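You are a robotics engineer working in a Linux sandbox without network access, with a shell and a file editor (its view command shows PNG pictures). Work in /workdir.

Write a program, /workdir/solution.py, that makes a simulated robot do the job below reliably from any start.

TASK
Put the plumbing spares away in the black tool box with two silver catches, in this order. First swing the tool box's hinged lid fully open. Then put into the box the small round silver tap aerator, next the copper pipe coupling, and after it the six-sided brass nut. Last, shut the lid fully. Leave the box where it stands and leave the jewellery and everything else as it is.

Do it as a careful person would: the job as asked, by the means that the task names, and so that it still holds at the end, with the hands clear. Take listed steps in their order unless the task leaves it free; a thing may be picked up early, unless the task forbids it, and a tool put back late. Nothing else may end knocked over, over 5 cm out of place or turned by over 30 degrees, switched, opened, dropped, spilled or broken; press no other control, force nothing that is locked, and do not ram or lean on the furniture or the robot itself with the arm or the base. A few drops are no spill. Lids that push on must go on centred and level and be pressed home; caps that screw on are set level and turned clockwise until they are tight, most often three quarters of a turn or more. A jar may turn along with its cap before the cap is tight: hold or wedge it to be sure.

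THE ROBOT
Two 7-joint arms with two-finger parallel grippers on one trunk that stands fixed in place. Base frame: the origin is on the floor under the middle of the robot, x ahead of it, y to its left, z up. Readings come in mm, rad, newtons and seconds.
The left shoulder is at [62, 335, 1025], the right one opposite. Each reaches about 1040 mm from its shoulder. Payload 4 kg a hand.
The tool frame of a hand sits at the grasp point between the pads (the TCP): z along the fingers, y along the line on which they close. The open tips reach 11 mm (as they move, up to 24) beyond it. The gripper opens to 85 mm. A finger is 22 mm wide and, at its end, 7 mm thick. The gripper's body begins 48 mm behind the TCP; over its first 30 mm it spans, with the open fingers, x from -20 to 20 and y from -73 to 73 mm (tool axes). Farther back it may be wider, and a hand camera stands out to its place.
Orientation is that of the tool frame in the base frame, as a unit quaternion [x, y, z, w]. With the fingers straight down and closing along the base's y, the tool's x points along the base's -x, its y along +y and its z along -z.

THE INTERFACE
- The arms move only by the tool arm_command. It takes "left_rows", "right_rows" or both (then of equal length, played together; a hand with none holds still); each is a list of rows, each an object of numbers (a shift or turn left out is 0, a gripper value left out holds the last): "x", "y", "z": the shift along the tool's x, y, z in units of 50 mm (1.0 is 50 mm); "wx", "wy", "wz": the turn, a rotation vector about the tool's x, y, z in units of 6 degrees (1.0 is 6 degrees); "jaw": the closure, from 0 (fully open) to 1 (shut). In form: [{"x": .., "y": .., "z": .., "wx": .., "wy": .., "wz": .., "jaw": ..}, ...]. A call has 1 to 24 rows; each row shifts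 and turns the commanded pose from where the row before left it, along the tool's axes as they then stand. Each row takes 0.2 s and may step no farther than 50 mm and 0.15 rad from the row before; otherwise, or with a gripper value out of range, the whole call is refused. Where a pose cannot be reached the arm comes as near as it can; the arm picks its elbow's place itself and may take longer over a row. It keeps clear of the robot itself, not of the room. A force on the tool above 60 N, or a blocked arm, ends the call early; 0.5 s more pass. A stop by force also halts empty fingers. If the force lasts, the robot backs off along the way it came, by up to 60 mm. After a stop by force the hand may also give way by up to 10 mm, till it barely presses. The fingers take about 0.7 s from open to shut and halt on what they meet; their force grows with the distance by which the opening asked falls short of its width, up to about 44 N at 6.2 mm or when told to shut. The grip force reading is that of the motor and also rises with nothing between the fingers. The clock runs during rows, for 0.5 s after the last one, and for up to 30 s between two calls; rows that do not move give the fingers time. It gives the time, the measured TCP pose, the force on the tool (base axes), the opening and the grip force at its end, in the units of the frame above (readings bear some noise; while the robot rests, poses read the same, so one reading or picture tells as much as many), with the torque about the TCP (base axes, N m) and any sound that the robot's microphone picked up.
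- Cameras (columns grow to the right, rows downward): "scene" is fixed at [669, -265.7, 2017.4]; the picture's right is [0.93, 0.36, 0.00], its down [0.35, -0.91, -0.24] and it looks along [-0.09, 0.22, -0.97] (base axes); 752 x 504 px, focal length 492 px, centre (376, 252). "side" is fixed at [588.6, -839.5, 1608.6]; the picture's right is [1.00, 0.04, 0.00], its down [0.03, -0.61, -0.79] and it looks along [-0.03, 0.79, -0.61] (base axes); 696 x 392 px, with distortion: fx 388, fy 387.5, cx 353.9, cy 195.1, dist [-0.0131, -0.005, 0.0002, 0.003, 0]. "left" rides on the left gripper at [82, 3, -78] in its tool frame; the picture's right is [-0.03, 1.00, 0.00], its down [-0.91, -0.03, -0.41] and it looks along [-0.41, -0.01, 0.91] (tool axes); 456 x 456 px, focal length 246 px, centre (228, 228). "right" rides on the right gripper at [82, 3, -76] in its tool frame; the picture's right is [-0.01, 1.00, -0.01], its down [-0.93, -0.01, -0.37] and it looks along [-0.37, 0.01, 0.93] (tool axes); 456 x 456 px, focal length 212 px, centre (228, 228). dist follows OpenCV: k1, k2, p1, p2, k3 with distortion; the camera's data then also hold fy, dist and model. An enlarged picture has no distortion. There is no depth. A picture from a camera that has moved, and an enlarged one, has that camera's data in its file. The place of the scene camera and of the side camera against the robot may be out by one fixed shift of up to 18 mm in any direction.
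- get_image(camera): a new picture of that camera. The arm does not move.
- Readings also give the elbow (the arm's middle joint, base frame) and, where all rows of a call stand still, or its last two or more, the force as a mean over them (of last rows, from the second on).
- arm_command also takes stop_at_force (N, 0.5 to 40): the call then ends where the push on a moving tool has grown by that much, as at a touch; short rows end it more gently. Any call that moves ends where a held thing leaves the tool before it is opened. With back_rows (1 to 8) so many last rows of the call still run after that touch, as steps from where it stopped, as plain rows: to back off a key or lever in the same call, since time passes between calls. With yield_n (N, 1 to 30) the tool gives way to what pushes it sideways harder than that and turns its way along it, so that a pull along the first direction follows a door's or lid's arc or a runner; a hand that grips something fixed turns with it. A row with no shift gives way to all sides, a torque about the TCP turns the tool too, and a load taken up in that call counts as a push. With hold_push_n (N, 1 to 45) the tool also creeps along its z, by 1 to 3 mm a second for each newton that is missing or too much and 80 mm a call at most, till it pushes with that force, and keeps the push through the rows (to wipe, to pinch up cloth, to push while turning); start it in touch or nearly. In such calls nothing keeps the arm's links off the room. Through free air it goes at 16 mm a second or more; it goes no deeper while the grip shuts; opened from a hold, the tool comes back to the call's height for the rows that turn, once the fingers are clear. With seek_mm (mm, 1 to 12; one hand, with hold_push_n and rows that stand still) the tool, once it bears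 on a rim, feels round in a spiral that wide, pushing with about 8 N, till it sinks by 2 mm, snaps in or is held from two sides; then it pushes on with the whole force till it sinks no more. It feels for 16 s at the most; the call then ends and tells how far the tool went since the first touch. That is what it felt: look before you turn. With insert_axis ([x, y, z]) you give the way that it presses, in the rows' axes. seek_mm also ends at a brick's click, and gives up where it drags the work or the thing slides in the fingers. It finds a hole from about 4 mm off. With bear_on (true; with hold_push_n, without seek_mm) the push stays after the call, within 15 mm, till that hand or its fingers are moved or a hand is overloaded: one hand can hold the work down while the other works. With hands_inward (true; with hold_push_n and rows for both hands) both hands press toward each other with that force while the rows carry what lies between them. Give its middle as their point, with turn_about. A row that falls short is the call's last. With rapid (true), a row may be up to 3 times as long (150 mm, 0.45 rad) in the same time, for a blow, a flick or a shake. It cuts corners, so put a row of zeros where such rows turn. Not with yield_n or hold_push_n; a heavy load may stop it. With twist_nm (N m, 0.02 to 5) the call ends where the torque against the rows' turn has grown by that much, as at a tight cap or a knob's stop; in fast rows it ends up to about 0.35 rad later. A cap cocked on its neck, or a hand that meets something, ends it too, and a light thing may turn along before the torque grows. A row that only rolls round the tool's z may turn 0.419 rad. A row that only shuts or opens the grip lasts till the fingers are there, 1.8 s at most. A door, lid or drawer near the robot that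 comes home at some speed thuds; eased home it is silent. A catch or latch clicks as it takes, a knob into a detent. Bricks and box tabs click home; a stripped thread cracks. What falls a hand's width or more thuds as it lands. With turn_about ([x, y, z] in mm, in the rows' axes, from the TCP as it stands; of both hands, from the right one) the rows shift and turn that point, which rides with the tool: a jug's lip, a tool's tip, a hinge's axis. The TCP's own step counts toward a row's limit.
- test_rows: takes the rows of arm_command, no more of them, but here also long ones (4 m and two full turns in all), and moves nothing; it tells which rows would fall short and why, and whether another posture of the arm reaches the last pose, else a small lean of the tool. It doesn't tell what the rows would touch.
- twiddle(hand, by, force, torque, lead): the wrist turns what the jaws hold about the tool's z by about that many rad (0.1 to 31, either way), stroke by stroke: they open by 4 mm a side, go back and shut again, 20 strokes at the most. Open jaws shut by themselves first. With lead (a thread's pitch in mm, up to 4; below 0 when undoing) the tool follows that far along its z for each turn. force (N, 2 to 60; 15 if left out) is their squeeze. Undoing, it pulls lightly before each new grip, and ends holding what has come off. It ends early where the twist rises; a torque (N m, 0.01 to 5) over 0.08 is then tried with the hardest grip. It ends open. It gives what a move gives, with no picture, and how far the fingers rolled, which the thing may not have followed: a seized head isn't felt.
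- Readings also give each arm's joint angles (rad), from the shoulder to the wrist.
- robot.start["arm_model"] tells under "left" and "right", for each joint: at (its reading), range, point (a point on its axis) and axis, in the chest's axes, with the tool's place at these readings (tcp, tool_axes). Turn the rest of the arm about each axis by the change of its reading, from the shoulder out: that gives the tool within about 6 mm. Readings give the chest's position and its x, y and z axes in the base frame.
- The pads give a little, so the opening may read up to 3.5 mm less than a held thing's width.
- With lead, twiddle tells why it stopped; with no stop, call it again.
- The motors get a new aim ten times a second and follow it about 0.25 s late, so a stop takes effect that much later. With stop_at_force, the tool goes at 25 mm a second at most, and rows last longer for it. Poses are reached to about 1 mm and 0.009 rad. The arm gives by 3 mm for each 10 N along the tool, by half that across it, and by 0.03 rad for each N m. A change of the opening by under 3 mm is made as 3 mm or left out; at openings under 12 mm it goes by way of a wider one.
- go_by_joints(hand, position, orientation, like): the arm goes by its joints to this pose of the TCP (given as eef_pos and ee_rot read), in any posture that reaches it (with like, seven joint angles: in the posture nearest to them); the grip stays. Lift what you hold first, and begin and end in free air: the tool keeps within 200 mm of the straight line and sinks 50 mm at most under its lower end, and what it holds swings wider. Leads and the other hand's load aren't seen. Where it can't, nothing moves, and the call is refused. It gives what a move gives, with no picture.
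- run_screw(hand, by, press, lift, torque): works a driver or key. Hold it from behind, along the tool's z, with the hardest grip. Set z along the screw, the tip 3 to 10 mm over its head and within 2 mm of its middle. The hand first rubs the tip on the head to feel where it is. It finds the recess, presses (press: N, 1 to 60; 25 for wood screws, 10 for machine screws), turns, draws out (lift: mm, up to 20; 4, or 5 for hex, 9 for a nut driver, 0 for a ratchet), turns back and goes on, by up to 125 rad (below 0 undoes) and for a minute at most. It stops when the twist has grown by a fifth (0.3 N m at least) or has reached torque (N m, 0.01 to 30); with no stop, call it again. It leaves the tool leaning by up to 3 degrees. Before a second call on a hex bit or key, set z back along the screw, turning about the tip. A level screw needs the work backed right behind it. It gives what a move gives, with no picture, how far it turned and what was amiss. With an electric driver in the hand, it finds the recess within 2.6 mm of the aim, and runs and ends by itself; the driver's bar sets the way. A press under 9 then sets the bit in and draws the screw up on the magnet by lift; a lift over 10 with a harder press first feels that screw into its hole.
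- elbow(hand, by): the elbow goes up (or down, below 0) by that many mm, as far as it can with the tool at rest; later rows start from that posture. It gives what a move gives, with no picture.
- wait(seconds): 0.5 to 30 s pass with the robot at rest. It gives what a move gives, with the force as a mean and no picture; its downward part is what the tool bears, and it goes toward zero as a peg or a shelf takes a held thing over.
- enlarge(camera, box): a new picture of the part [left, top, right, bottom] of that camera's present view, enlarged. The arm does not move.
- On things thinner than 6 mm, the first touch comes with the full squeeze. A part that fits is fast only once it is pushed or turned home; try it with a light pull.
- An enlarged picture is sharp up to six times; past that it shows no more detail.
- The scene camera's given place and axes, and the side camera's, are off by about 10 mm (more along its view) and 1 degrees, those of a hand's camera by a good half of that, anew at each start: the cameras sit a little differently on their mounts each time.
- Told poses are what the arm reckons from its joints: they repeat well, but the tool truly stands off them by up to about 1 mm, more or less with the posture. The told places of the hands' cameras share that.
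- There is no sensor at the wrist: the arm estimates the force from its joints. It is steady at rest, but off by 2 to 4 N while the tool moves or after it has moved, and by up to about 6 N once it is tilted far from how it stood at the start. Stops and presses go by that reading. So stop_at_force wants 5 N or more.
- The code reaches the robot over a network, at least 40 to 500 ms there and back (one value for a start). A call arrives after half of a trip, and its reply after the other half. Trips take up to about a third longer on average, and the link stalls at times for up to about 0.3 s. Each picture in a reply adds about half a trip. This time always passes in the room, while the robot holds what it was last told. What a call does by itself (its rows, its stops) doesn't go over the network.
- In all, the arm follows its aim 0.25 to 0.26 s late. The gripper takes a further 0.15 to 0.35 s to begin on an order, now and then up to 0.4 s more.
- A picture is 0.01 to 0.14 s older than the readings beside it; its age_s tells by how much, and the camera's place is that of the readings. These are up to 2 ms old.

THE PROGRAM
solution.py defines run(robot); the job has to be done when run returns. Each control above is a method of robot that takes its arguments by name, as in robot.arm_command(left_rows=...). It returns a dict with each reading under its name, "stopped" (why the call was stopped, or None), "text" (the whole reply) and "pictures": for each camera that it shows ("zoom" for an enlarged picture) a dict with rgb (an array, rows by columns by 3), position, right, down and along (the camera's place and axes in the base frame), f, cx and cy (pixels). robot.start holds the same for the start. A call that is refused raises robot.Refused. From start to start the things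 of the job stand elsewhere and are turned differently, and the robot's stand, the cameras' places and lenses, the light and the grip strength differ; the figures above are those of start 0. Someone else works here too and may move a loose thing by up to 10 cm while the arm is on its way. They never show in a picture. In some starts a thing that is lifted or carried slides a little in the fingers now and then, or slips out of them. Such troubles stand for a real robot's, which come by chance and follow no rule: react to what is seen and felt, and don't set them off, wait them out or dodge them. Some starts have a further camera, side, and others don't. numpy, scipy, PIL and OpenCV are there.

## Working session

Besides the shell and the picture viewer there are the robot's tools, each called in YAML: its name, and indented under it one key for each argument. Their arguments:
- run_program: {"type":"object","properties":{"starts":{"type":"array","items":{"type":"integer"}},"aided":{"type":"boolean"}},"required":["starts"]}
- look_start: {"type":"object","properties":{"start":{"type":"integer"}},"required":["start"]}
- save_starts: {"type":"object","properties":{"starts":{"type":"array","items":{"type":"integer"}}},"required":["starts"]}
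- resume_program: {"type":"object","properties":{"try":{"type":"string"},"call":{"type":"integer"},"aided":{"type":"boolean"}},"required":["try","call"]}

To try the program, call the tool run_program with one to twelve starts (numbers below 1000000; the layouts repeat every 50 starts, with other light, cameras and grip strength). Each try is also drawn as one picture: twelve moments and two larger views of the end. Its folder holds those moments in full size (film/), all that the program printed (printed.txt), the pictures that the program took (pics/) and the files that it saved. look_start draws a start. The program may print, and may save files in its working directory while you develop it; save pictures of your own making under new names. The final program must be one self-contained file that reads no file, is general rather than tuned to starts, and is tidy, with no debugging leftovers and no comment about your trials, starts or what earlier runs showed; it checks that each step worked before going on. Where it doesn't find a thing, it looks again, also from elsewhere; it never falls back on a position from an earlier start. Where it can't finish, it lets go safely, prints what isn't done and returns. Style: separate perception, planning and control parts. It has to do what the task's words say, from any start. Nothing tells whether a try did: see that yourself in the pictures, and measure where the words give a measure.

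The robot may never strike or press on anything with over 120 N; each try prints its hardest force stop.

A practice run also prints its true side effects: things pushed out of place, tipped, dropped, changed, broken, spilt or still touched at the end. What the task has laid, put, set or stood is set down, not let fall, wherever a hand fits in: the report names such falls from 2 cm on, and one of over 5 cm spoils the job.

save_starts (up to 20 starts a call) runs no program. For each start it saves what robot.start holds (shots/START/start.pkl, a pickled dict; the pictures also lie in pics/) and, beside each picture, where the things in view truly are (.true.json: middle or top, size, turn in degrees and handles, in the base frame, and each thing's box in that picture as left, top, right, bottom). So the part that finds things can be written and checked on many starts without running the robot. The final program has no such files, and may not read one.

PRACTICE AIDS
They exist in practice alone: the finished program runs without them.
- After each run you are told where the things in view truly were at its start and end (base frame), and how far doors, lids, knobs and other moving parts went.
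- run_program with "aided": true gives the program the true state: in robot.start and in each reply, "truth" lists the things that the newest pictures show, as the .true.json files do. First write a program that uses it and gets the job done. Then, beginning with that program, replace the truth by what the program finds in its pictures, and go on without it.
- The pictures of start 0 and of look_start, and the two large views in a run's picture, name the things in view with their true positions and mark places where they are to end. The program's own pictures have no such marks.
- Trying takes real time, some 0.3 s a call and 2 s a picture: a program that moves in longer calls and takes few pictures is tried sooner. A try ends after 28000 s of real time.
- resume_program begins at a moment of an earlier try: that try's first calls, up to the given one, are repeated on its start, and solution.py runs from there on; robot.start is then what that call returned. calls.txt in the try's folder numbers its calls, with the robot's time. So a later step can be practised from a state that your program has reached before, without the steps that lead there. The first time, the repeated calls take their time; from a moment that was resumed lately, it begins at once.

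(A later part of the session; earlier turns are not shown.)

run_program:
  starts: [56,77,115,116,58,60]
  aided: true

```text
start 56: the program ran to its end; ended at 413 s after 166 calls; force stops 0; side effects: none; picture: runs/037_start56/film.png
truly, at the start (base frame, mm): tool box lid middle [703.0, 101.0, 973.0], turned to -0.0 degrees (shut 0.0, open 105.0); scaled tap aerator middle [684.0, -215.0, 816.0], turned 62.0 degrees; copper coupling middle [771.0, -149.0, 816.0], turned 180.0 degrees; brass union nut middle [875.0, -377.0, 813.0], turned 64.0 degrees
truly, at the end (base frame, mm): tool box lid middle [704.0, 92.0, 973.0], turned to -0.0 degrees (shut 0.0, open 105.0); scaled tap aerator middle [672.0, 91.0, 820.0], turned 74.0 degrees; copper coupling middle [733.0, 98.0, 820.0], turned -146.0 degrees; brass union nut middle [608.0, 115.0, 817.0], turned 68.0 degrees
truly, parts that move: tool box lid turns from 0 (shut) to 105 (open) degrees: -0 at the start, -0 to 105 on the way, -0 at the end; wax warmer dial turns from 0 (shut) to 100 (open) degrees: 0 at the start, 0 to 0 on the way, 0 at the end; weekly pill box Thursday lid turns from 0 (shut) to 110 (open) degrees: 13.3 at the start, 13.3 to 13.3 on the way, 13.3 at the end; weekly pill box Friday lid turns from 0 (shut) to 110 (open) degrees: 18.4 at the start, 18.4 to 18.4 on the way, 18.4 at the end; weekly pill box Wednesday lid turns from 0 (shut) to 110 (open) degrees: -0 at the start, -0 to -0 on the way, -0 at the end; weekly pill box Tuesday lid turns from 0 (shut) to 110 (open) degrees: -0 at the start, -0 to -0 on the way, -0 at the end; weekly pill box Monday lid turns from 0 (shut) to 110 (open) degrees: -0 at the start, -0 to -0 on the way, -0 at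 the end; weekly pill box Saturday lid turns from 0 (shut) to 110 (open) degrees: -0 at the start, -0 to -0 on the way, -0 at the end
take False 48.1
SEARCH brass nut [ 816.4 -352. ]
box err [-5.1  5.1 -1.2] -0.6 lid 0/2.4 moved 9
The spares are in the tool box and its lid is shut.

start 77: the program ran to its end; ended at 418 s after 181 calls; force stops 0; side effects: none; picture: runs/037_start77/film.png
truly, at the start (base frame, mm): tool box lid middle [692.0, 247.0, 976.0], turned to -0.0 degrees (shut 0.0, open 105.0); scaled tap aerator middle [541.0, 8.0, 819.0], turned 170.0 degrees; copper coupling middle [774.0, -239.0, 818.0], turned -104.0 degrees; brass union nut middle [725.0, 9.0, 815.0], turned -87.0 degrees
truly, at the end (base frame, mm): tool box lid middle [692.0, 249.0, 976.0], turned to -0.0 degrees (shut 0.0, open 105.0); scaled tap aerator middle [687.0, 250.0, 823.0], turned -158.0 degrees; copper coupling middle [598.0, 264.0, 822.0], turned -12.0 degrees; brass union nut middle [745.0, 293.0, 819.0], turned -98.0 degrees
truly, parts that move: tool box lid turns from 0 (shut) to 105 (open) degrees: -0 at the start, -0 to 105 on the way, -0 at the end; wax warmer dial turns from 0 (shut) to 100 (open) degrees: 0 at the start, 0 to 0 on the way, 0 at the end; heated roller set switch slides from 0 (shut) to 12 (open) mm: -0 at the start, -0 to -0 on the way, -0 at the end; weekly pill box Monday lid turns from 0 (shut) to 110 (open) degrees: -0 at the start, -0 to -0 on the way, -0 at the end; weekly pill box Tuesday lid turns from 0 (shut) to 110 (open) degrees: -0 at the start, -0 to -0 on the way, -0 at the end; weekly pill box Wednesday lid turns from 0 (shut) to 110 (open) degrees: -0 at the start, -0 to 16.6 on the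 way, -0 at the end; weekly pill box Thursday lid turns from 0 (shut) to 110 (open) degrees: -0 at the start, -0 to -0 on the way, -0 at the end; UV steriliser door turns from 0 (shut) to 105 (open) degrees: 0 at the start, 0 to 0 on the way, 0 at the end
cand ator [11, 12] [('1.46', [268.4, -612.0], '25x23'), ('1.19', [296.9, -617.1], '23x22')] 10.6
cand ator [13, 14] [('0.22', [399.2, 497.6], '22x13'), ('0.22', [386.4, 581.0], '34x19')] 10.6
SEARCH tap aerator None
cand ator [24] [('0.20', [-17.8, -0.0], '24x16')] 10.6
carry copper coupling [('right', 16, 12, 39, 59)]
The spares are in the tool box and its lid is shut.

start 115: the program ran to its end; ended at 511 s after 199 calls; force stops 0; side effects: none; picture: runs/037_start115/film.png
truly, at the start (base frame, mm): tool box lid middle [714.0, 102.0, 982.0], turned to -0.0 degrees (shut 0.0, open 105.0); scaled tap aerator middle [760.0, -156.0, 826.0], turned -131.0 degrees; copper coupling middle [632.0, -224.0, 825.0], turned 82.0 degrees; brass union nut middle [812.0, -260.0, 822.0], turned -129.0 degrees
truly, at the end (base frame, mm): tool box lid middle [723.0, 87.0, 983.0], turned to -0.0 degrees (shut 0.0, open 105.0); scaled tap aerator middle [720.0, 86.0, 830.0], turned -45.0 degrees; copper coupling middle [763.0, 9.0, 829.0], turned 35.0 degrees; brass union nut middle [716.0, 155.0, 826.0], turned -113.0 degrees
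truly, parts that move: tool box lid turns from 0 (shut) to 105 (open) degrees: -0 at the start, -0 to 105 on the way, -0 at the end; wax warmer dial turns from 0 (shut) to 100 (open) degrees: 0 at the start, 0 to 0 on the way, 0 at the end; weekly pill box Monday lid turns from 0 (shut) to 110 (open) degrees: -0 at the start, -0 to -0 on the way, -0 at the end; weekly pill box Tuesday lid turns from 0 (shut) to 110 (open) degrees: -0 at the start, -0 to -0 on the way, -0 at the end; weekly pill box Wednesday lid turns from 0 (shut) to 110 (open) degrees: -0 at the start, -0 to -0 on the way, -0 at the end; weekly pill box Thursday lid turns from 0 (shut) to 110 (open) degrees: -0 at the start, -0 to -0 on the way, -0 at the end; weekly pill box Thursday lid turns from 0 (shut) to 110 (open) degrees: 19.8 at the start, 19.8 to 19.8 on the way, 19.8 at the end; weekly pill box Saturday lid turns from 0 (shut) to 110 (open) degrees: -0 at the start, -0 to -0 on the way, -0 at the end
STOP open 120 ['stopped in row 5 (left hand): the held thing left the tool; ']
ASIDE tap aerator
cand ator [15] [('0.38', [-2.4, 9.1], '28x15'), ('0.19', [-24.8, 99.6], '23x16')] 10.5
carry tap aerator [('left', 16, 48, 20, 40)]
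ASIDE brass nut
box err [ 1.6 -1.6 -0.5] -0.0 lid 0/-0.0 moved 12
The spares are in the tool box and its lid is shut.

start 116: the program ran to its end; ended at 371 s after 155 calls; force stops 0; side effects: none; picture: runs/037_start116/film.png
truly, at the start (base frame, mm): tool box lid middle [757.0, 153.0, 981.0], turned to -0.0 degrees (shut 0.0, open 105.0); scaled tap aerator middle [639.0, -123.0, 824.0], turned 169.0 degrees; copper coupling middle [572.0, -212.0, 824.0], turned 105.0 degrees; brass union nut middle [565.0, 84.0, 821.0], turned -120.0 degrees
truly, at the end (base frame, mm): tool box lid middle [728.0, 167.0, 981.0], turned to -0.0 degrees (shut 0.0, open 105.0); scaled tap aerator middle [728.0, 168.0, 828.0], turned -146.0 degrees; copper coupling middle [741.0, 81.0, 828.0], turned 146.0 degrees; brass union nut middle [749.0, 232.0, 825.0], turned -89.0 degrees
truly, parts that move: tool box lid turns from 0 (shut) to 105 (open) degrees: -0 at the start, -0 to 105 on the way, -0 at the end; wax warmer dial turns from 0 (shut) to 100 (open) degrees: 0 at the start, 0 to 0 on the way, 0 at the end; weekly pill box Monday lid turns from 0 (shut) to 110 (open) degrees: -0 at the start, -0 to -0 on the way, -0 at the end; weekly pill box Tuesday lid turns from 0 (shut) to 110 (open) degrees: 20.9 at the start, 18.3 to 20.9 on the way, 20.9 at the end; weekly pill box Wednesday lid turns from 0 (shut) to 110 (open) degrees: -0 at the start, -0 to 21 on the way, -0 at the end; weekly pill box Thursday lid turns from 0 (shut) to 110 (open) degrees: -0 at the start, -0 to -0 on the way, -0 at the end; weekly pill box Friday lid turns from 0 (shut) to 110 (open) degrees: 17.2 at the start, 17.2 to 17.2 on the way, 17.2 at the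 end; weekly pill box Sunday lid turns from 0 (shut) to 110 (open) degrees: -0 at the start, -0 to -0 on the way, -0 at the end
box err [ 1.4 -0.7 -1.1] 0.3 lid 105/105.0 moved 27
box err [ 2.  -0.8 -1.1] 0.1 lid 105/105.0 moved 27
box err [-1.9 -2.9 -1.1] 0.1 lid 0/-0.0 moved 27
The spares are in the tool box and its lid is shut.

start 58: the program ran to its end; ended at 359 s after 152 calls; force stops 0; side effects: none; picture: runs/037_start58/film.png
truly, at the start (base frame, mm): tool box lid middle [742.0, 97.0, 985.0], turned to -0.0 degrees (shut 0.0, open 105.0); scaled tap aerator middle [748.0, -298.0, 828.0], turned -120.0 degrees; copper coupling middle [817.0, -139.0, 827.0], turned -39.0 degrees; brass union nut middle [588.0, -216.0, 824.0], turned 101.0 degrees
truly, at the end (base frame, mm): tool box lid middle [750.0, 99.0, 985.0], turned to -0.0 degrees (shut 0.0, open 105.0); scaled tap aerator middle [743.0, 10.0, 832.0], turned -93.0 degrees; copper coupling middle [750.0, 97.0, 831.0], turned -25.0 degrees; brass union nut middle [787.0, 156.0, 828.0], turned 153.0 degrees
truly, parts that move: tool box lid turns from 0 (shut) to 105 (open) degrees: -0 at the start, -0 to 105 on the way, -0 at the end; weekly pill box Monday lid turns from 0 (shut) to 110 (open) degrees: -0 at the start, -0 to -0 on the way, -0 at the end; wax warmer dial turns from 0 (shut) to 100 (open) degrees: 0 at the start, 0 to 0 on the way, 0 at the end; weekly pill box Wednesday lid turns from 0 (shut) to 110 (open) degrees: 13.1 at the start, 13.1 to 13.1 on the way, 13.1 at the end; weekly pill box Thursday lid turns from 0 (shut) to 110 (open) degrees: -0 at the start, -0 to -0 on the way, -0 at the end; weekly pill box Tuesday lid turns from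 0 (shut) to 110 (open) degrees: -0 at the start, -0 to -0 on the way, -0 at the end; weekly pill box Saturday lid turns from 0 (shut) to 110 (open) degrees: 18 at the start, 18 to 18 on the way, 18 at the end; weekly pill box Friday lid turns from 0 (shut) to 110 (open) degrees: -0 at the start, -0 to -0 on the way, -0 at the end
carry copper coupling [('right', 28, 48, 45, 65)]
box err [-2.5 -0.6 -0.4] 0.1 lid 0/-0.0 moved 9
The spares are in the tool box and its lid is shut.

start 60: the program ran to its end; ended at 1168 s after 457 calls; force stops 1, the hardest at 60 N; side effects: none; picture: runs/037_start60/film.png
truly, at the start (base frame, mm): tool box lid middle [682.0, 195.0, 976.0], turned to -0.0 degrees (shut 0.0, open 105.0); scaled tap aerator middle [716.0, -56.0, 819.0], turned 157.0 degrees; copper coupling middle [588.0, -35.0, 819.0], turned 39.0 degrees; brass union nut middle [810.0, -275.0, 816.0], turned 106.0 degrees
truly, at the end (base frame, mm): tool box lid middle [682.0, 20.0, 1026.0], turned to 105.0 degrees (shut 0.0, open 105.0); scaled tap aerator middle [835.0, 40.0, 822.0], turned 43.0 degrees; tool box top [681.0, 194.0, 813.0], turned -180.0 degrees; copper coupling middle [588.0, -35.0, 819.0], turned 39.0 degrees; brass union nut middle [810.0, -275.0, 816.0], turned 106.0 degrees
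truly, parts that move: tool box lid turns from 0 (shut) to 105 (open) degrees: -0 at the start, -0 to 105 on the way, 105 at the end; weekly pill box Wednesday lid turns from 0 (shut) to 110 (open) degrees: 19.7 at the start, 16.5 to 19.7 on the way, 16.5 at the end; weekly pill box Tuesday lid turns from 0 (shut) to 110 (open) degrees: 18.3 at the start, -0 to 18.3 on the way, -0 at the end; weekly pill box Thursday lid turns from 0 (shut) to 110 (open) degrees: -0 at the start, -0 to -0 on the way, -0 at the end; weekly pill box Friday lid turns from 0 (shut) to 110 (open) degrees: -0 at the start, -0 to -0 on the way, -0 at the end; weekly pill box Monday lid turns from 0 (shut) to 110 (open) degrees: -0 at the start, -0 to 13.8 on the way, 13.8 at the end; weekly pill box Saturday lid turns from 0 (shut) to 110 (open) degrees: -0 at the start, -0 to 20 on the way, 20 at the end; weekly pill box Sunday lid turns from 0 (shut) to 110 (open) degrees: -0 at the start, -0 to 19.8 on the way, 19.8 at the end
 13.3
cand ator [68, 69] [('0.17', [-47.6, -11.7], '21x15')] 13.3
cand ator [70, 71] [] 13.3
cand ator [72, 73] [('0.21', [-433.0, -76.1], '28x13')] 13.3
cand ator [74, 75] [('0.19', [-383.9, -53.3], '27x13')] 13.3
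cand ator [76, 77] [('0.53', [-385.3, 31.5], '29x17')] 13.3
no travel tap aerator left [330.  14. 926.]
no travel tap aerator left [379. -42. 926.]
cand ator [78, 79] [] 13.3
cand ator [80, 81] [('0.18', [-325.8, 445.8], '27x14'), ('0.16', [-36.9, 368.4], '30x22')] 13.3
cand ator [82, 83] [] 13.3
cand ator [84, 85] [('0.65', [13.9, 417.5], '25x19'), ('0.22', [16.3, 347.2], '24x14')] 13.3
cand ator [93, 94] [('1.45', [61.1, 439.9], '27x19'), ('1.25', [-0.8, -0.3], '29x22')] 13.3
cand ator [95, 96] [('0.51', [77.1, 483.2], '24x16'), ('0.46', [62.2, 428.3], '29x16')] 13.3
cand ator [97, 98] [('0.17', [52.3, 46.2], '26x13'), ('0.17', [-47.9, -11.8], '20x16')] 13.3
SEARCH tap aerator None
cand ator [103, 104] [('1.23', [58.8, 441.3], '29x20'), ('1.02', [-18.0, 446.6], '25x19')] 13.3
cand ator [105, 106] [('0.95', [60.7, 432.2], '30x17'), ('0.66', [79.3, 483.5], '28x18')] 13.3
cand ator [107, 108] [('0.38', [15.2, 444.0], '27x20'), ('0.23', [-53.4, 493.8], '24x13')] 13.3
cand ator [109, 110] [('0.39', [-289.1, -339.3], '27x21'), ('0.32', [-279.6, -340.8], '22x18')] 13.3
cand ator [111, 112] [('0.33', [-421.9, 287.2], '24x16'), ('0.30', [-429.4, 217.6], '28x16')] 13.3
cand ator [113, 114] [('0.25', [-414.9, 237.9], '30x19'), ('0.24', [-407.8, 318.3], '29x21')] 13.3
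cand ator [115, 116] [('0.24', [-415.4, 165.9], '34x21')] 13.3
cand ator [117, 118] [] 13.3
cand ator [119, 120] [('0.72', [-12.6, 447.6], '27x18'), ('0.71', [73.5, 436.7], '29x24')] 13.3
cand ator [121, 122] [] 13.3
cand ator [123, 124] [('0.80', [75.9, 486.1], '25x19'), ('0.59', [20.9, 385.0], '29x18')] 13.3
cand ator [125, 126] [('0.86', [10.4, 391.0], '26x19'), ('0.48', [79.1, 483.8], '30x22')] 13.3
cand ator [127, 128] [('0.72', [79.7, 241.8], '22x17'), ('0.22', [65.8, -51.8], '23x17')] 13.3
cand ator [129, 130] [('0.19', [33.6, 293.1], '27x15')] 13.3
cand ator [131, 132] [] 13.3
carry tap aerator [('right', 26, 66, 27, 38)]
no travel tap aerator right [ 556.  183. 1005.]
carry tap aerator [('right', 21, 66, 20, 31)]
cand ator [137] [('0.67', [-4.0, -3.5], '27x19'), ('0.30', [-35.0, -2.1], '23x16')] 13.3
Stopped: the tap aerator cannot be brought into the box. Not done: put the tap aerator into the box; put the copper coupling into the box; put the brass nut into the box; shut the lid.
```

```bash
cd /workdir/runs; grep -vE "^  t[0-9]+ .*w[0-9.]+$|^ go|row 1 \(row|was asked" 037_start60/detail.txt | cut -c1-210 | head -40; echo; grep -vE "^cand|^  t" 037_start60/detail.txt | tail -n +22 | cut -c1-100 | head -40; grep -B3 "tool passed" 037_start60/detail.txt | cut -c1-200
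```

```text
  t19 l [ 349  640 1250] f[-1  2  1] w85.2 r [ 350 -640 1250] f[-1  0  1] w85.2 left hand out of reach, approached as far as the arm can: row 1
  t28 l [ 565  426 1196] f[-1  0 -1] w85.2 r [ 350 -640 1250] f[-2  0  2] w85.2 left hand out of reach, approached as far as the arm can: row 1
  t41 l [ 352  641 1253] f[-3  0  0] w85.2 r [ 350 -640 1250] f[-1  0  3] w85.2 right hand out of reach, approached as far as the arm can: row 1
box err [ 0.6 -0.7 -3.4] 0.6 lid 0/-0.0 moved 0
  t68 l [ 352  641 1253] f[-2  0  0] w0.0 r [ 351 -640 1249] f[0 0 1] w85.2 left hand out of reach, approached as far as the arm can: row 1
box err [ 0.3 -1.2 -1.3] 0.3 lid 0/-0.0 moved 0
cand ator [7, 8] [('6.11', [-1.1, -1.1], '26x25'), ('1.08', [188.3, 541.0], '28x23')] 10.3
cand ling [7, 8] [('5.68', [1.1, -1.1], '37x17'), ('0.19', [28.5, -409.5], '36x18')] 10.3
cand  nut [7, 8] [('4.80', [0.1, -0.5], '27x25')] 7.3
  t92 l [617 355 970] f[-3  4  0] w0.0 r [ 351 -641 1249] f[-1  0  2] w0.0 right hand out of reach, approached as far as the arm can: row 1
  t108 l [619 323 941] f[-3  2 -1] w16.1 r [623  65 940] f[0 0 2] w0.0 stopped in row 9 (right hand): the force on the tool passed its limit at 60 N (the readings are from
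pry True (2.1, array([2., 0., 0.]))
  t145 l [ 637  190 1064] f[-3  1 -2] w42.5 r [ 349 -639 1248] f[-1  1  3] w0.0 left hand out of reach, approached as far as the arm can: row 1
by handle 0.0
  t166 l [ 638  -61 1002] f[ 1  2 -1] w42.5 r [ 349 -639 1248] f[-1  0  3] w0.0 left hand out of reach, approached as far as the arm can: row 1
box err [ 0.2  1.5 -1.3] 0.3 lid 105/105.0 moved 0
carry tap aerator [('right', 2, 24, 27, 47)]
cand ator [13] [('0.92', [0.5, -1.3], '27x24'), ('0.28', [33.3, -44.1], '24x19')] 10.3
take True 25.7
no travel tap aerator right [ 554.  180. 1006.]
put at floor -1.0
cand ator [14] [('0.92', [0.6, -0.3], '27x24'), ('0.25', [-55.0, 7.9], '27x16')] 10.3
carry tap aerator [('right', 2, 24, 27, 47)]
cand ator [15] [('0.92', [0.8, -0.6], '27x24'), ('0.21', [20.4, 52.2], '26x15')] 10.3
take True 24.8
no travel tap aerator right [ 554.  180. 1006.]
put at floor 19.2
cand ator [16] [('0.74', [-0.1, -1.2], '24x20'), ('0.31', [-41.8, 18.6], '29x18')] 13.3
carry tap aerator [('right', 2, 24, 25, 45)]
cand ator [17] [('0.94', [0.2, -1.4], '25x23')] 13.3
take True 20.1
no travel tap aerator right [ 554.  180. 1006.]
put at floor -0.1
cand ator [18] [('0.77', [-0.2, -1.0], '28x23')] 13.3
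carry tap aerator [('right', 2, 24, 28, 48)]
cand ator [19] [('0.74', [-0.3, -1.4], '29x24')] 13.3
take True 20.1
no travel tap aerator right [ 554.  180. 1006.]
put at floor 0.3
cand ator [20] [('0.83', [0.1, -1.6], '28x24'), ('0.31', [-50.4, 23.8], '29x27')] 13.3

take True 20.1
no travel tap aerator right [ 554.  180. 1006.]
put at floor -0.1
carry tap aerator [('right', 2, 24, 28, 48)]
take True 20.1
no travel tap aerator right [ 554.  180. 1006.]
put at floor 0.3
carry tap aerator [('right', 2, 24, 28, 48)]
take True 20.1
no travel tap aerator right [ 554.  180. 1006.]
put at floor 0.3
carry tap aerator [('right', 2, 24, 29, 49)]
take True 20.1
no travel tap aerator right [ 554.  180. 1006.]
put at floor -0.7
carry tap aerator [('right', 2, 24, 28, 48)]
take True 20.1
no travel tap aerator right [ 554.  180. 1006.]
put at floor -0.5
carry tap aerator [('right', 2, 24, 27, 47)]
SEARCH tap aerator [690.2 -86.2]
no travel tap aerator left [330.  14. 926.]
no travel tap aerator left [379. -42. 926.]
SEARCH tap aerator None
carry tap aerator [('right', 26, 66, 27, 38)]
take True 20.1
no travel tap aerator right [ 556.  183. 1005.]
put at floor 12.1
carry tap aerator [('right', 21, 66, 20, 31)]
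cpu 258 s, 138 pictures
 go (7, 14) {'mm': 10} span 222.9 [(14.4, [-2.0, 4.0, -1.0]), (14.0, [1.0, 1.0, 1.0])]
  t106 l [618 322 954] f[-3 10 -2] w16.1 r [619  66 954] f[ -4 -10   4] w0.0
 go (-8, 14) {} span 205.3 [(13.9, [-3.0, 10.0, -2.0]), (14.5, [-5.0, -10.0, 4.0])]
  t108 l [619 323 941] f[-3  2 -1] w16.1 r [623  65 940] f[0 0 2] w0.0 stopped in row 9 (right hand): the force on the tool passed its limit at 60 N (the readings are from
```

View /workdir/runs/037_start60/film.png

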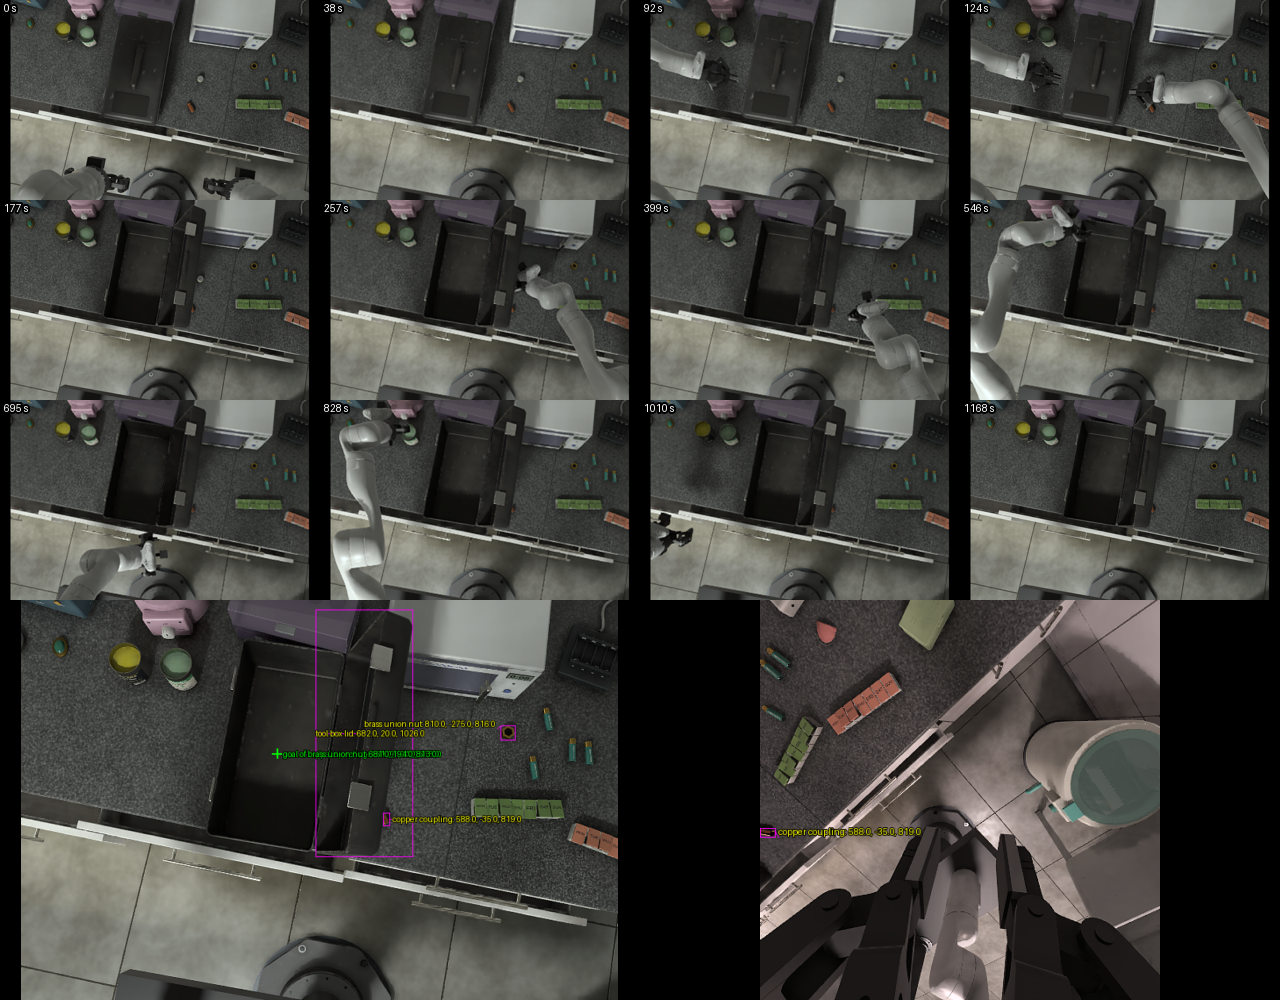

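```bash
cd /workdir/runs; for d in 037*; do echo $d $(grep -E "^pry|^between|^by handle" $d/detail.txt | sed 's/array//') $(grep "^box err" $d/detail.txt | sed 's/.*moved//') $(grep "go (-8, -12" $d/detail.txt | cut -c28-); done; grep -A12 "^pry" 037_start116/detail.txt | cut -c1-140;  grep -B9 "^between" 037_start115/detail.txt | cut -c1-140
```

```text
037_start115 pry True (2.4, ([ 2.4, -3.8, 0. ])) between hands 0.0 between hands 0.0 0 0 7 7 12 [(0.6, [-8.0, 10.0, 19.0]), (0.2, [4.0, -4.0, 7.0])]
037_start116 pry True (2.3, ([-0.2, -1. , 0. ])) between hands 0.0 between hands 0.0 0 0 27 27 27 [(1.0, [-4.0, 9.0, 17.0]), (1.8, [-2.0, -13.0, 16.0])]
037_start56 pry True (2.4, ([ 1.8, -2.1, 0. ])) by handle 0.0 by handle 0.0 0 0 3 3 9 [(1.5, [-3.0, 12.0, 24.0]), (1.6, [-0.0, -9.0, 18.0])]
037_start58 pry True (2.4, ([-0.8, -2.1, 0. ])) between hands 0.0 between hands 0.0 0 0 7 7 9 [(0.3, [-0.0, 16.0, 13.0]), (1.0, [-4.0, -12.0, 17.0])]
037_start60 pry True (2.1, ([2., 0., 0.])) by handle 0.0 0 0 0 [(1.3, [-5.0, 12.0, 20.0]), (1.0, [-1.0, -13.0, 19.0])]
037_start77 pry True (2.2, ([ 2.9, -0.6, 0. ])) by handle 0.0 by handle 0.0 0 0 1 1 2 [(1.0, [-1.0, 12.0, 19.0]), (-0.5, [-1.0, -7.0, 13.0])]
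pry True (2.3, array([-0.2, -1. ,  0. ]))
  t116 l [636 382 953] f[ 0 -1  0] w0.0 r [ 753 -104  953] f[ 0  1 -1] w0.0
  t118 l [639 386 958] f[-1 -1 -1] w0.0 r [ 752 -104  953] f[-1  0 -2] w0.0
  t124 l [639 385 958] f[-1 -1 -1] w0.0 r [ 742 -102 1037] f[ 2  1 -1] w0.0
  t126 l [639 385 958] f[-1 -2 -1] w0.0 r [ 742 -101  956] f[2 1 0] w0.0
  t127 l [644 362 954] f[-2 -1 -1] w0.0 r [735 -79 952] f[ 2 -1  0] w0.0
  t129 l [650 355 963] f[-6 14 -2] w0.0 r [739 -74 962] f[  3 -17  -3] w0.0
  t135 l [ 756  382 1088] f[-6 12 -2] w0.0 r [ 843  -45 1092] f[ -3 -12   3] w0.0
  t139 l [ 870  404 1086] f[-5  7 -1] w0.0 r [ 958  -21 1086] f[ -5 -13  -1] w0.0
  t142 l [ 863  435 1086] f[-1 -1 -1] w0.0 r [ 965  -50 1085] f[1 0 0] w0.0
between hands 0.0
  t146 l [ 351  640 1251] f[1 0 1] w0.0 r [ 965  -50 1086] f[1 3 1] w0.0
  t150 l [ 351  641 1251] f[1 0 1] w0.0 r [ 965  -50 1086] f[2 0 0] w0.0 right hand out of reach, approached as far as the arm can: row 1
pry True (2.4, array([ 2.4, -3.8,  0. ]))
  t128 l [644 348 953] f[ 1 -2  0] w0.0 r [890 -81 953] f[ 0  4 -1] w0.0
  t131 l [632 347 959] f[ 0 -1  0] w0.0 r [890 -81 953] f[ 0  4 -2] w0.0
  t133 l [632 347 959] f[ 0 -1  0] w0.0 r [883 -89 959] f[ 0  3 -2] w0.0
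  t134 l [645 326 955] f[ 1 -2  0] w0.0 r [870 -67 956] f[ 0  4 -1] w0.0
  t137 l [653 320 964] f[-9 14 -2] w0.0 r [866 -69 962] f[  8 -13  -6] w0.0
  t142 l [ 561  264 1089] f[-10  19   2] w0.0 r [ 772 -125 1089] f[  9 -11  -3] w0.0
  t147 l [ 460  200 1085] f[-12  23   1] w0.0 r [ 673 -187 1086] f[ 14 -15  -2] w0.0
  t150 l [ 445  226 1084] f[ 1 -2  0] w0.0 r [ 689 -212 1086] f[-1  3 -2] w0.0
between hands 0.0
--
  t437 l [ 745   83 1049] f[ 0 -2  0] w0.0 r [ 348 -639 1250] f[-1  0 -1] w0.0
  t443 l [ 455  234 1090] f[ 1 -2  0] w0.0 r [ 348 -639 1250] f[-1  1 -1] w0.0
  t449 l [ 455  234 1091] f[ 0 -1  0] w0.0 r [ 686 -211 1209] f[ 1  3 -2] w0.0
  t450 l [ 455  234 1091] f[ 1 -1  0] w0.0 r [ 685 -211 1090] f[2 3 0] w0.0
  t452 l [ 466  213 1090] f[ 1 -1  0] w0.0 r [ 674 -190 1090] f[ 1  4 -2] w0.0
  t454 l [ 474  207 1090] f[-14  21   1] w0.0 r [ 672 -189 1090] f[ 10 -14   0] w0.0
  t459 l [ 621  286 1054] f[-5 13  0] w0.0 r [ 817 -112 1059] f[ 10 -14   3] w0.0
  t464 l [665 310 951] f[-7 12  5] w0.0 r [863 -86 958] f[  6 -12   5] w0.0 heard: click
  t467 l [651 337 950] f[ 1 -2  0] w0.0 r [ 879 -113  956] f[-2  3 -2] w0.0
between hands 0.0
```

```bash
cd /workdir && wc -l src/*.py && cat src/a_geometry.py src/b_things.py src/c1_views.py
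```

```text
  120 src/a_geometry.py
   57 src/b_things.py
  173 src/c1_views.py
  103 src/c2_box.py
  209 src/c3_worktop.py
   83 src/c4_scene.py
  154 src/d_kin.py
  104 src/e_route.py
  124 src/f1_lid.py
  155 src/f2_carry.py
  121 src/g_rig.py
  159 src/h1_look.py
  189 src/h2_lid.py
  168 src/h3_spares.py
 1919 total
import functools
import itertools
import math
from collections import namedtuple

import cv2
import numpy as np
from scipy import ndimage, optimize, stats
from scipy.spatial.transform import Rotation

# ----------------------------------------------------------------------------
# Geometry
# ----------------------------------------------------------------------------

EYE = np.eye(3)
AHEAD, LEFT, UP = EYE
SIDES = ("left", "right")
rad = math.radians


class Trouble(Exception):
    """A step of the job could not be done."""


def unit(v):
    v = np.asarray(v, float)
    return v / math.sqrt(v @ v)


def cross(a, b):
    return np.array([a[1] * b[2] - a[2] * b[1], a[2] * b[0] - a[0] * b[2], a[0] * b[1] - a[1] * b[0]])


def norm(v):
    return float(np.linalg.norm(v))


def angle_between(a, b, period=2 * math.pi):
    return abs((a - b + period / 2) % period - period / 2)


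def turn(vector):
    """Rotation matrix of a rotation vector."""
    return cv2.Rodrigues(np.asarray(vector, float))[0]


def turn_vector(matrix):
    return cv2.Rodrigues(np.ascontiguousarray(matrix))[0].ravel()


def heading(yaw, dip=0.0):
    """Unit vector with this compass angle that points below the level by dip."""
    return np.array([math.cos(yaw) * math.cos(dip), math.sin(yaw) * math.cos(dip), -math.sin(dip)])


def axes_zx(z, x):
    """Axes with this z, and x as near as can be to the one given."""
    z = unit(z)
    x = unit(x - z * (x @ z))
    return np.column_stack([x, cross(z, x), z])


def axes_zy(z, y):
    return axes_zx(z, cross(y, z))


class Pose(namedtuple("Pose", "p R")):
    """A place in mm and a matrix whose columns are the axes."""

    def world(self, local):
        return np.asarray(local) @ self.R.T + self.p

    def local(self, world):
        return (np.asarray(world) - self.p) @ self.R

    def shifted(self, by):
        return Pose(self.p + by, self.R)

    def turned(self, vector, about):
        T = turn(vector)
        return Pose(about + T @ (self.p - about), T @ self.R)

    def then(self, other):
        return Pose(self.world(other.p), self.R @ other.R)

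    def inverse(self):
        return Pose(-self.p @ self.R, self.R.T)


def placing(local, world, R):
    """The pose with axes R that has its point `local` at `world`."""
    return Pose(world - R @ np.asarray(local, float), R)


def sample(corners, mm=40.0, angle=0.13):
    """Poses along straight legs through the corners, without the first corner."""
    poses = []
    for a, b in zip(corners, corners[1:]):
        swing = turn_vector(a.R.T @ b.R)
        n = max(1, math.ceil(max(norm(b.p - a.p) / mm, norm(swing) / angle) - 1e-6))
        poses += [Pose(a.p + (b.p - a.p) * i / n, a.R @ turn(swing * i / n)) for i in range(1, n)] + [b]
    return poses


class Block(namedtuple("Block", "name pose half")):
    """A cuboid: its middle, its axes and its half sizes."""

    def corners(self):
        return self.pose.world(np.array(list(itertools.product((-1, 1), repeat=3))) * self.half)

    def distance(self, points):
        d = np.abs(self.pose.local(points)) - self.half
        return np.linalg.norm(np.maximum(d, 0), axis=-1) + np.minimum(d.max(axis=-1), 0)


def block(name, pose, low, high):
    low, high = np.array(low, float), np.array(high, float)
    return Block(name, Pose(pose.world((low + high) / 2), pose.R), (high - low) / 2)


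# ----------------------------------------------------------------------------
# The things of the job
# ----------------------------------------------------------------------------


class ToolBox:
    """The tool box. Its origin is the middle of the hinge, x points to the catches, y runs along the hinge."""

    HINGE_HEIGHT = 124.0
    REAR, FRONT, END = 2.0, 211.0, 199.0
    MIDDLE = (REAR + FRONT) / 2
    SEAM, LID_TOP = -1.0, 54.0
    HANDLE_TOP, HANDLE_WIDTH, HANDLE_END = 73.0, 22.5, 83.0
    WALL, FLOOR = 8.0, 4.0
    AJAR, OPEN = rad(2.3), rad(105)

    def __init__(self, x, y, yaw, worktop):
        self.centre, self.yaw, self.worktop = np.array([x, y]), yaw, worktop
        self.front, self.along = heading(yaw), heading(yaw + math.pi / 2)
        hinge = np.array([x, y, worktop + self.HINGE_HEIGHT]) - self.front * self.MIDDLE
        self.pose = Pose(hinge, np.column_stack([self.front, self.along, UP]))

    def lid(self, angle):
        return self.pose.turned(-self.along * angle, self.pose.p)

    def ground_plan(self, margin=0.0):
        return block("box", self.pose, (self.REAR - margin, -self.END - margin, -self.HINGE_HEIGHT), (self.FRONT + margin, self.END + margin, 0))

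    def covers(self, xy, margin=0.0):
        return self.ground_plan(margin).distance([*xy, self.worktop + 60]) < 0

    def shift_from(self, other):
        """How far a corner of this box lies from the same corner of the other, at the most."""
        return norm(self.centre - other.centre) + self.END * norm(self.front - other.front)

    def blocks(self, angle):
        """The walls, the catches, the lid and its handle, with the rounded corners left off."""
        rear, front, end, foot, wall, cut = self.REAR, self.FRONT, self.END, -self.HINGE_HEIGHT, self.WALL, 11.0
        lid, top, grip = self.lid(angle), self.LID_TOP, self.HANDLE_WIDTH / 2
        return [block("box", self.pose, (rear, cut - end, foot), (rear + wall, end - cut, 0)),
                block("box", self.pose, (front - wall, cut - end, foot), (front, end - cut, 0)),
                block("box", self.pose, (rear + cut, -end, foot), (front - cut, wall - end, 0)),
                block("box", self.pose, (rear + cut, end - wall, foot), (front - cut, end, 0)),
                block("box", self.pose, (front, 88, -55), (front + 7, 138, -4)),
                block("box", self.pose, (front, -138, -55), (front + 7, -88, -4)),
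                block("lid", lid, (rear, cut - end, 0), (front, end - cut, top)),
                block("lid", lid, (rear + cut, 1 - end, 0), (front - cut, end - 1, top)),
                block("lid", lid, (front, -35, 0), (front + 6, 35, 10)),
                block("handle", lid, (self.MIDDLE - grip, -self.HANDLE_END, top), (self.MIDDLE + grip, self.HANDLE_END, self.HANDLE_TOP))]


Spare = namedtuple("Spare", "name metal height look_height outlines corners")
SPARES = (Spare("tap aerator", "silver", 20.0, 19.0, ((25, 25, 1.0), (26, 20, 0.8)), 0),
          Spare("copper coupling", "copper", 18.0, 9.0, ((40, 17, 1.0),), 0),
          Spare("brass nut", "brass", 13.0, 11.0, ((28, 26, 1.0), (28, 14, 0.4)), 6))


# ----------------------------------------------------------------------------
# Perception: pictures and cameras
# ----------------------------------------------------------------------------


def blur(image, sigma):
    return cv2.GaussianBlur(np.asarray(image, np.float32), (0, 0), sigma)


def disc(radius):
    return cv2.getStructuringElement(cv2.MORPH_ELLIPSE, (2 * round(radius) + 1,) * 2)


def grow(mask, radius):
    return cv2.dilate(mask.astype(np.uint8), disc(radius)) > 0


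def shrink(mask, radius):
    return cv2.erode(mask.astype(np.uint8), disc(radius)) > 0


class Grid:
    """A level raster over the worktop; its rows run along x and its columns along y."""

    def __init__(self, low, high, step):
        self.low, self.step = np.array(low, float), step
        self.xy = np.stack(np.meshgrid(*(np.arange(a, b, step) for a, b in zip(low, high)), indexing="ij"), axis=-1)
        self.shape = self.xy.shape[:2]

    def at(self, z):
        return np.dstack([self.xy, np.broadcast_to(z, self.shape)]).astype(np.float32)

    def place(self, index):
        return self.low + np.asarray(index) * self.step

    def index(self, xy):
        return (np.asarray(xy) - self.low) / self.step

    def cells(self, places):
        return tuple(np.clip(self.index(places).round().astype(int), 0, np.subtract(self.shape, 1)).T)


class Camera:
    """A camera, with the correction that turns its told pose into its true one."""

    def __init__(self, name):
        self.name, self.error = name, np.zeros(6)
        self.cast, self.cast_weight = np.zeros(3), 0
        self.spread = np.array([12, 12, 22, 0.018, 0.018, 0.018]) * (0.5 if name in SIDES else 1)

    def correct(self, told, error=None):
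        error = (self.error if error is None else error) * self.spread
        return told.then(Pose(error[:3], turn(error[3:])))


class View:
    """One picture. `balls` are the parts of the robot that may hide things in it."""

    def __init__(self, camera, picture, balls):
        self.camera, self.rgb = camera, np.ascontiguousarray(picture["rgb"])
        self.told = Pose(np.array(picture["position"], float), axes_zx(picture["along"], np.array(picture["right"], float)))
        self.focal = np.array([picture["f"], picture.get("fy", picture["f"])], np.float32)
        self.centre = np.array([picture["cx"], picture["cy"]], np.float32) - 0.5
        self.bend = picture.get("dist")
        self.clear = np.ones(self.rgb.shape[:2], np.uint8)
        ring = np.array([heading(a) for a in np.arange(12) * math.pi / 6])
        for *middle, radius in balls:
            sight = middle - self.told.p
            rim = middle + ring @ axes_zx(sight, self.told.R[:, 0]).T * (radius * 1.1 + 0.03 * norm(sight))
            if self.told.local(rim)[:, 2].min() > 4:
                cv2.fillConvexPoly(self.clear, self.project(rim).astype(np.int32), 0)

    @property
    def pose(self):
        return self.camera.correct(self.told)

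    def project(self, points):
        local = self.pose.local(points).astype(np.float32)
        flat = local[..., :2] / np.maximum(local[..., 2:], 1.0)
        if self.bend is not None:
            r2 = np.minimum((flat * flat).sum(axis=-1, keepdims=True), 2.0)
            flat = flat * (1 + r2 * (self.bend[0] + r2 * self.bend[1]))
        return (self.centre + self.focal * flat).astype(np.float32)

    def window(self, points):
        """The part of the picture that holds these points, as [left, top, right, bottom], or None if that is little."""
        pixels = np.clip(self.project(points), 0, self.clear.shape[::-1])
        return [int(v) for v in (*pixels.min(axis=0), *pixels.max(axis=0))] if np.ptp(pixels, axis=0).min() > 40 else None

    def warp(self, points, *images):
        """What the images show at this two-dimensional array of points, and where they show anything."""
        pixels = self.project(points)
        shown = [cv2.remap(image, pixels, None, cv2.INTER_LINEAR, borderMode=cv2.BORDER_REPLICATE) for image in images]
        return *shown, cv2.remap(self.clear, pixels, None, cv2.INTER_NEAREST) > 0

    def tone(self):
        """Logarithmic brightness, in which a contrast is the same in light and in shade."""
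        return np.log(self.rgb.mean(axis=2, dtype=np.float32) + 8)


WORK_AREA = ((380, -620), (1080, 720))


class Speckle:
    """The grain of the worktop as one view shows it, laid flat."""

    GRID = Grid(*WORK_AREA, 2.0)

    def __init__(self, view, z):
        self.view, self.z = view, z
        tone, self.seen = view.warp(self.GRID.at(z), view.tone)
        grain = blur(tone, 0.8) - blur(tone, 2.5)
        self.grain = grain / np.sqrt(blur(grain * grain, 4) + 1e-5) * self.seen

    def matches(self, other, reach, half=16):
        """Pairs of sight lines, each in its camera's frame, that meet the same patch of grain."""
        both, pairs = shrink(self.seen & other.seen, half / 2), []
        span = round(reach / self.GRID.step)
        padded = np.pad(other.grain, span)
        for i, j in itertools.product(*(range(half, n - half, 24) for n in self.GRID.shape)):
            if both[i, j]:
                fit = cv2.matchTemplate(padded[i - half:i + half + 2 * span, j - half:j + half + 2 * span],
                                        self.grain[i - half:i + half, j - half:j + half], cv2.TM_CCORR_NORMED)
                peak = lone_peak(fit)
                if peak is not None:
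                    pairs.append([[*self.GRID.place((i, j)), self.z], [*self.GRID.place(peak - span + (i, j)), self.z]])
        pairs = np.reshape(pairs, (-1, 2, 3))
        return self.view.pose.local(pairs[:, 0]), other.view.pose.local(pairs[:, 1])


def lone_peak(fit):
    """The place of a clear and sharp maximum, finer than a cell, or None."""
    i, j = np.unravel_index(fit.argmax(), fit.shape)
    if fit[i, j] < 0.4 or not (2 < i < fit.shape[0] - 3 and 2 < j < fit.shape[1] - 3):
        return None
    rest = fit.copy()
    rest[i - 2:i + 3, j - 2:j + 3] = 0
    if rest.max() > 0.7 * fit[i, j]:
        return None
    return np.array([k + (a - c) / (2 * (a - 2 * b + c)) for k, (a, b, c) in ((i, fit[i - 1:i + 2, j]), (j, fit[i, j - 1:j + 2]))])


def calibrate(views, z, doubt):
    """Corrects the cameras so that all views agree on the worktop's grain; returns its height, known as z within `doubt`, or None."""
    cameras = list({view.camera: None for view in views})

    def misfit(x, links):
        poses = {view: view.camera.correct(view.told, x[1:].reshape(-1, 6)[cameras.index(view.camera)]) for view in views}
        gaps = []
        for pair, sights in links:
            rays = [sight @ poses[view].R.T for view, sight in zip(pair, sights)]
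            a, b = (poses[view].p + ray * (x[0] - poses[view].p[2]) / ray[:, 2:] for view, ray in zip(pair, rays))
            gaps.append((a - b)[:, :2].ravel())
        return np.concatenate(gaps)

    x = np.r_[z, np.ravel([camera.error for camera in cameras])]
    for reach in (44, 12):
        links = []
        for a, b in itertools.combinations([Speckle(view, x[0]) for view in views], 2):
            fixed = not {a.view.camera.name, b.view.camera.name} <= set(SIDES)
            links.append(((a.view, b.view), a.matches(b, reach * (2 if fixed else 1))))
        if sum(len(sights[0]) for _, sights in links) < 60:
            return None
        weight = 1.0
        for scale in (10, 4, 2, 1, 1):
            x = optimize.least_squares(lambda x: np.r_[misfit(x, links) * weight * 0.6, (x[0] - z) / doubt, x[1:]], x, max_nfev=4).x
            weight = 1 / (1 + (misfit(x, links) / scale / 2) ** 2)
        for camera, error in zip(cameras, x[1:].reshape(-1, 6)):
            camera.error = error
    return float(x[0])
```

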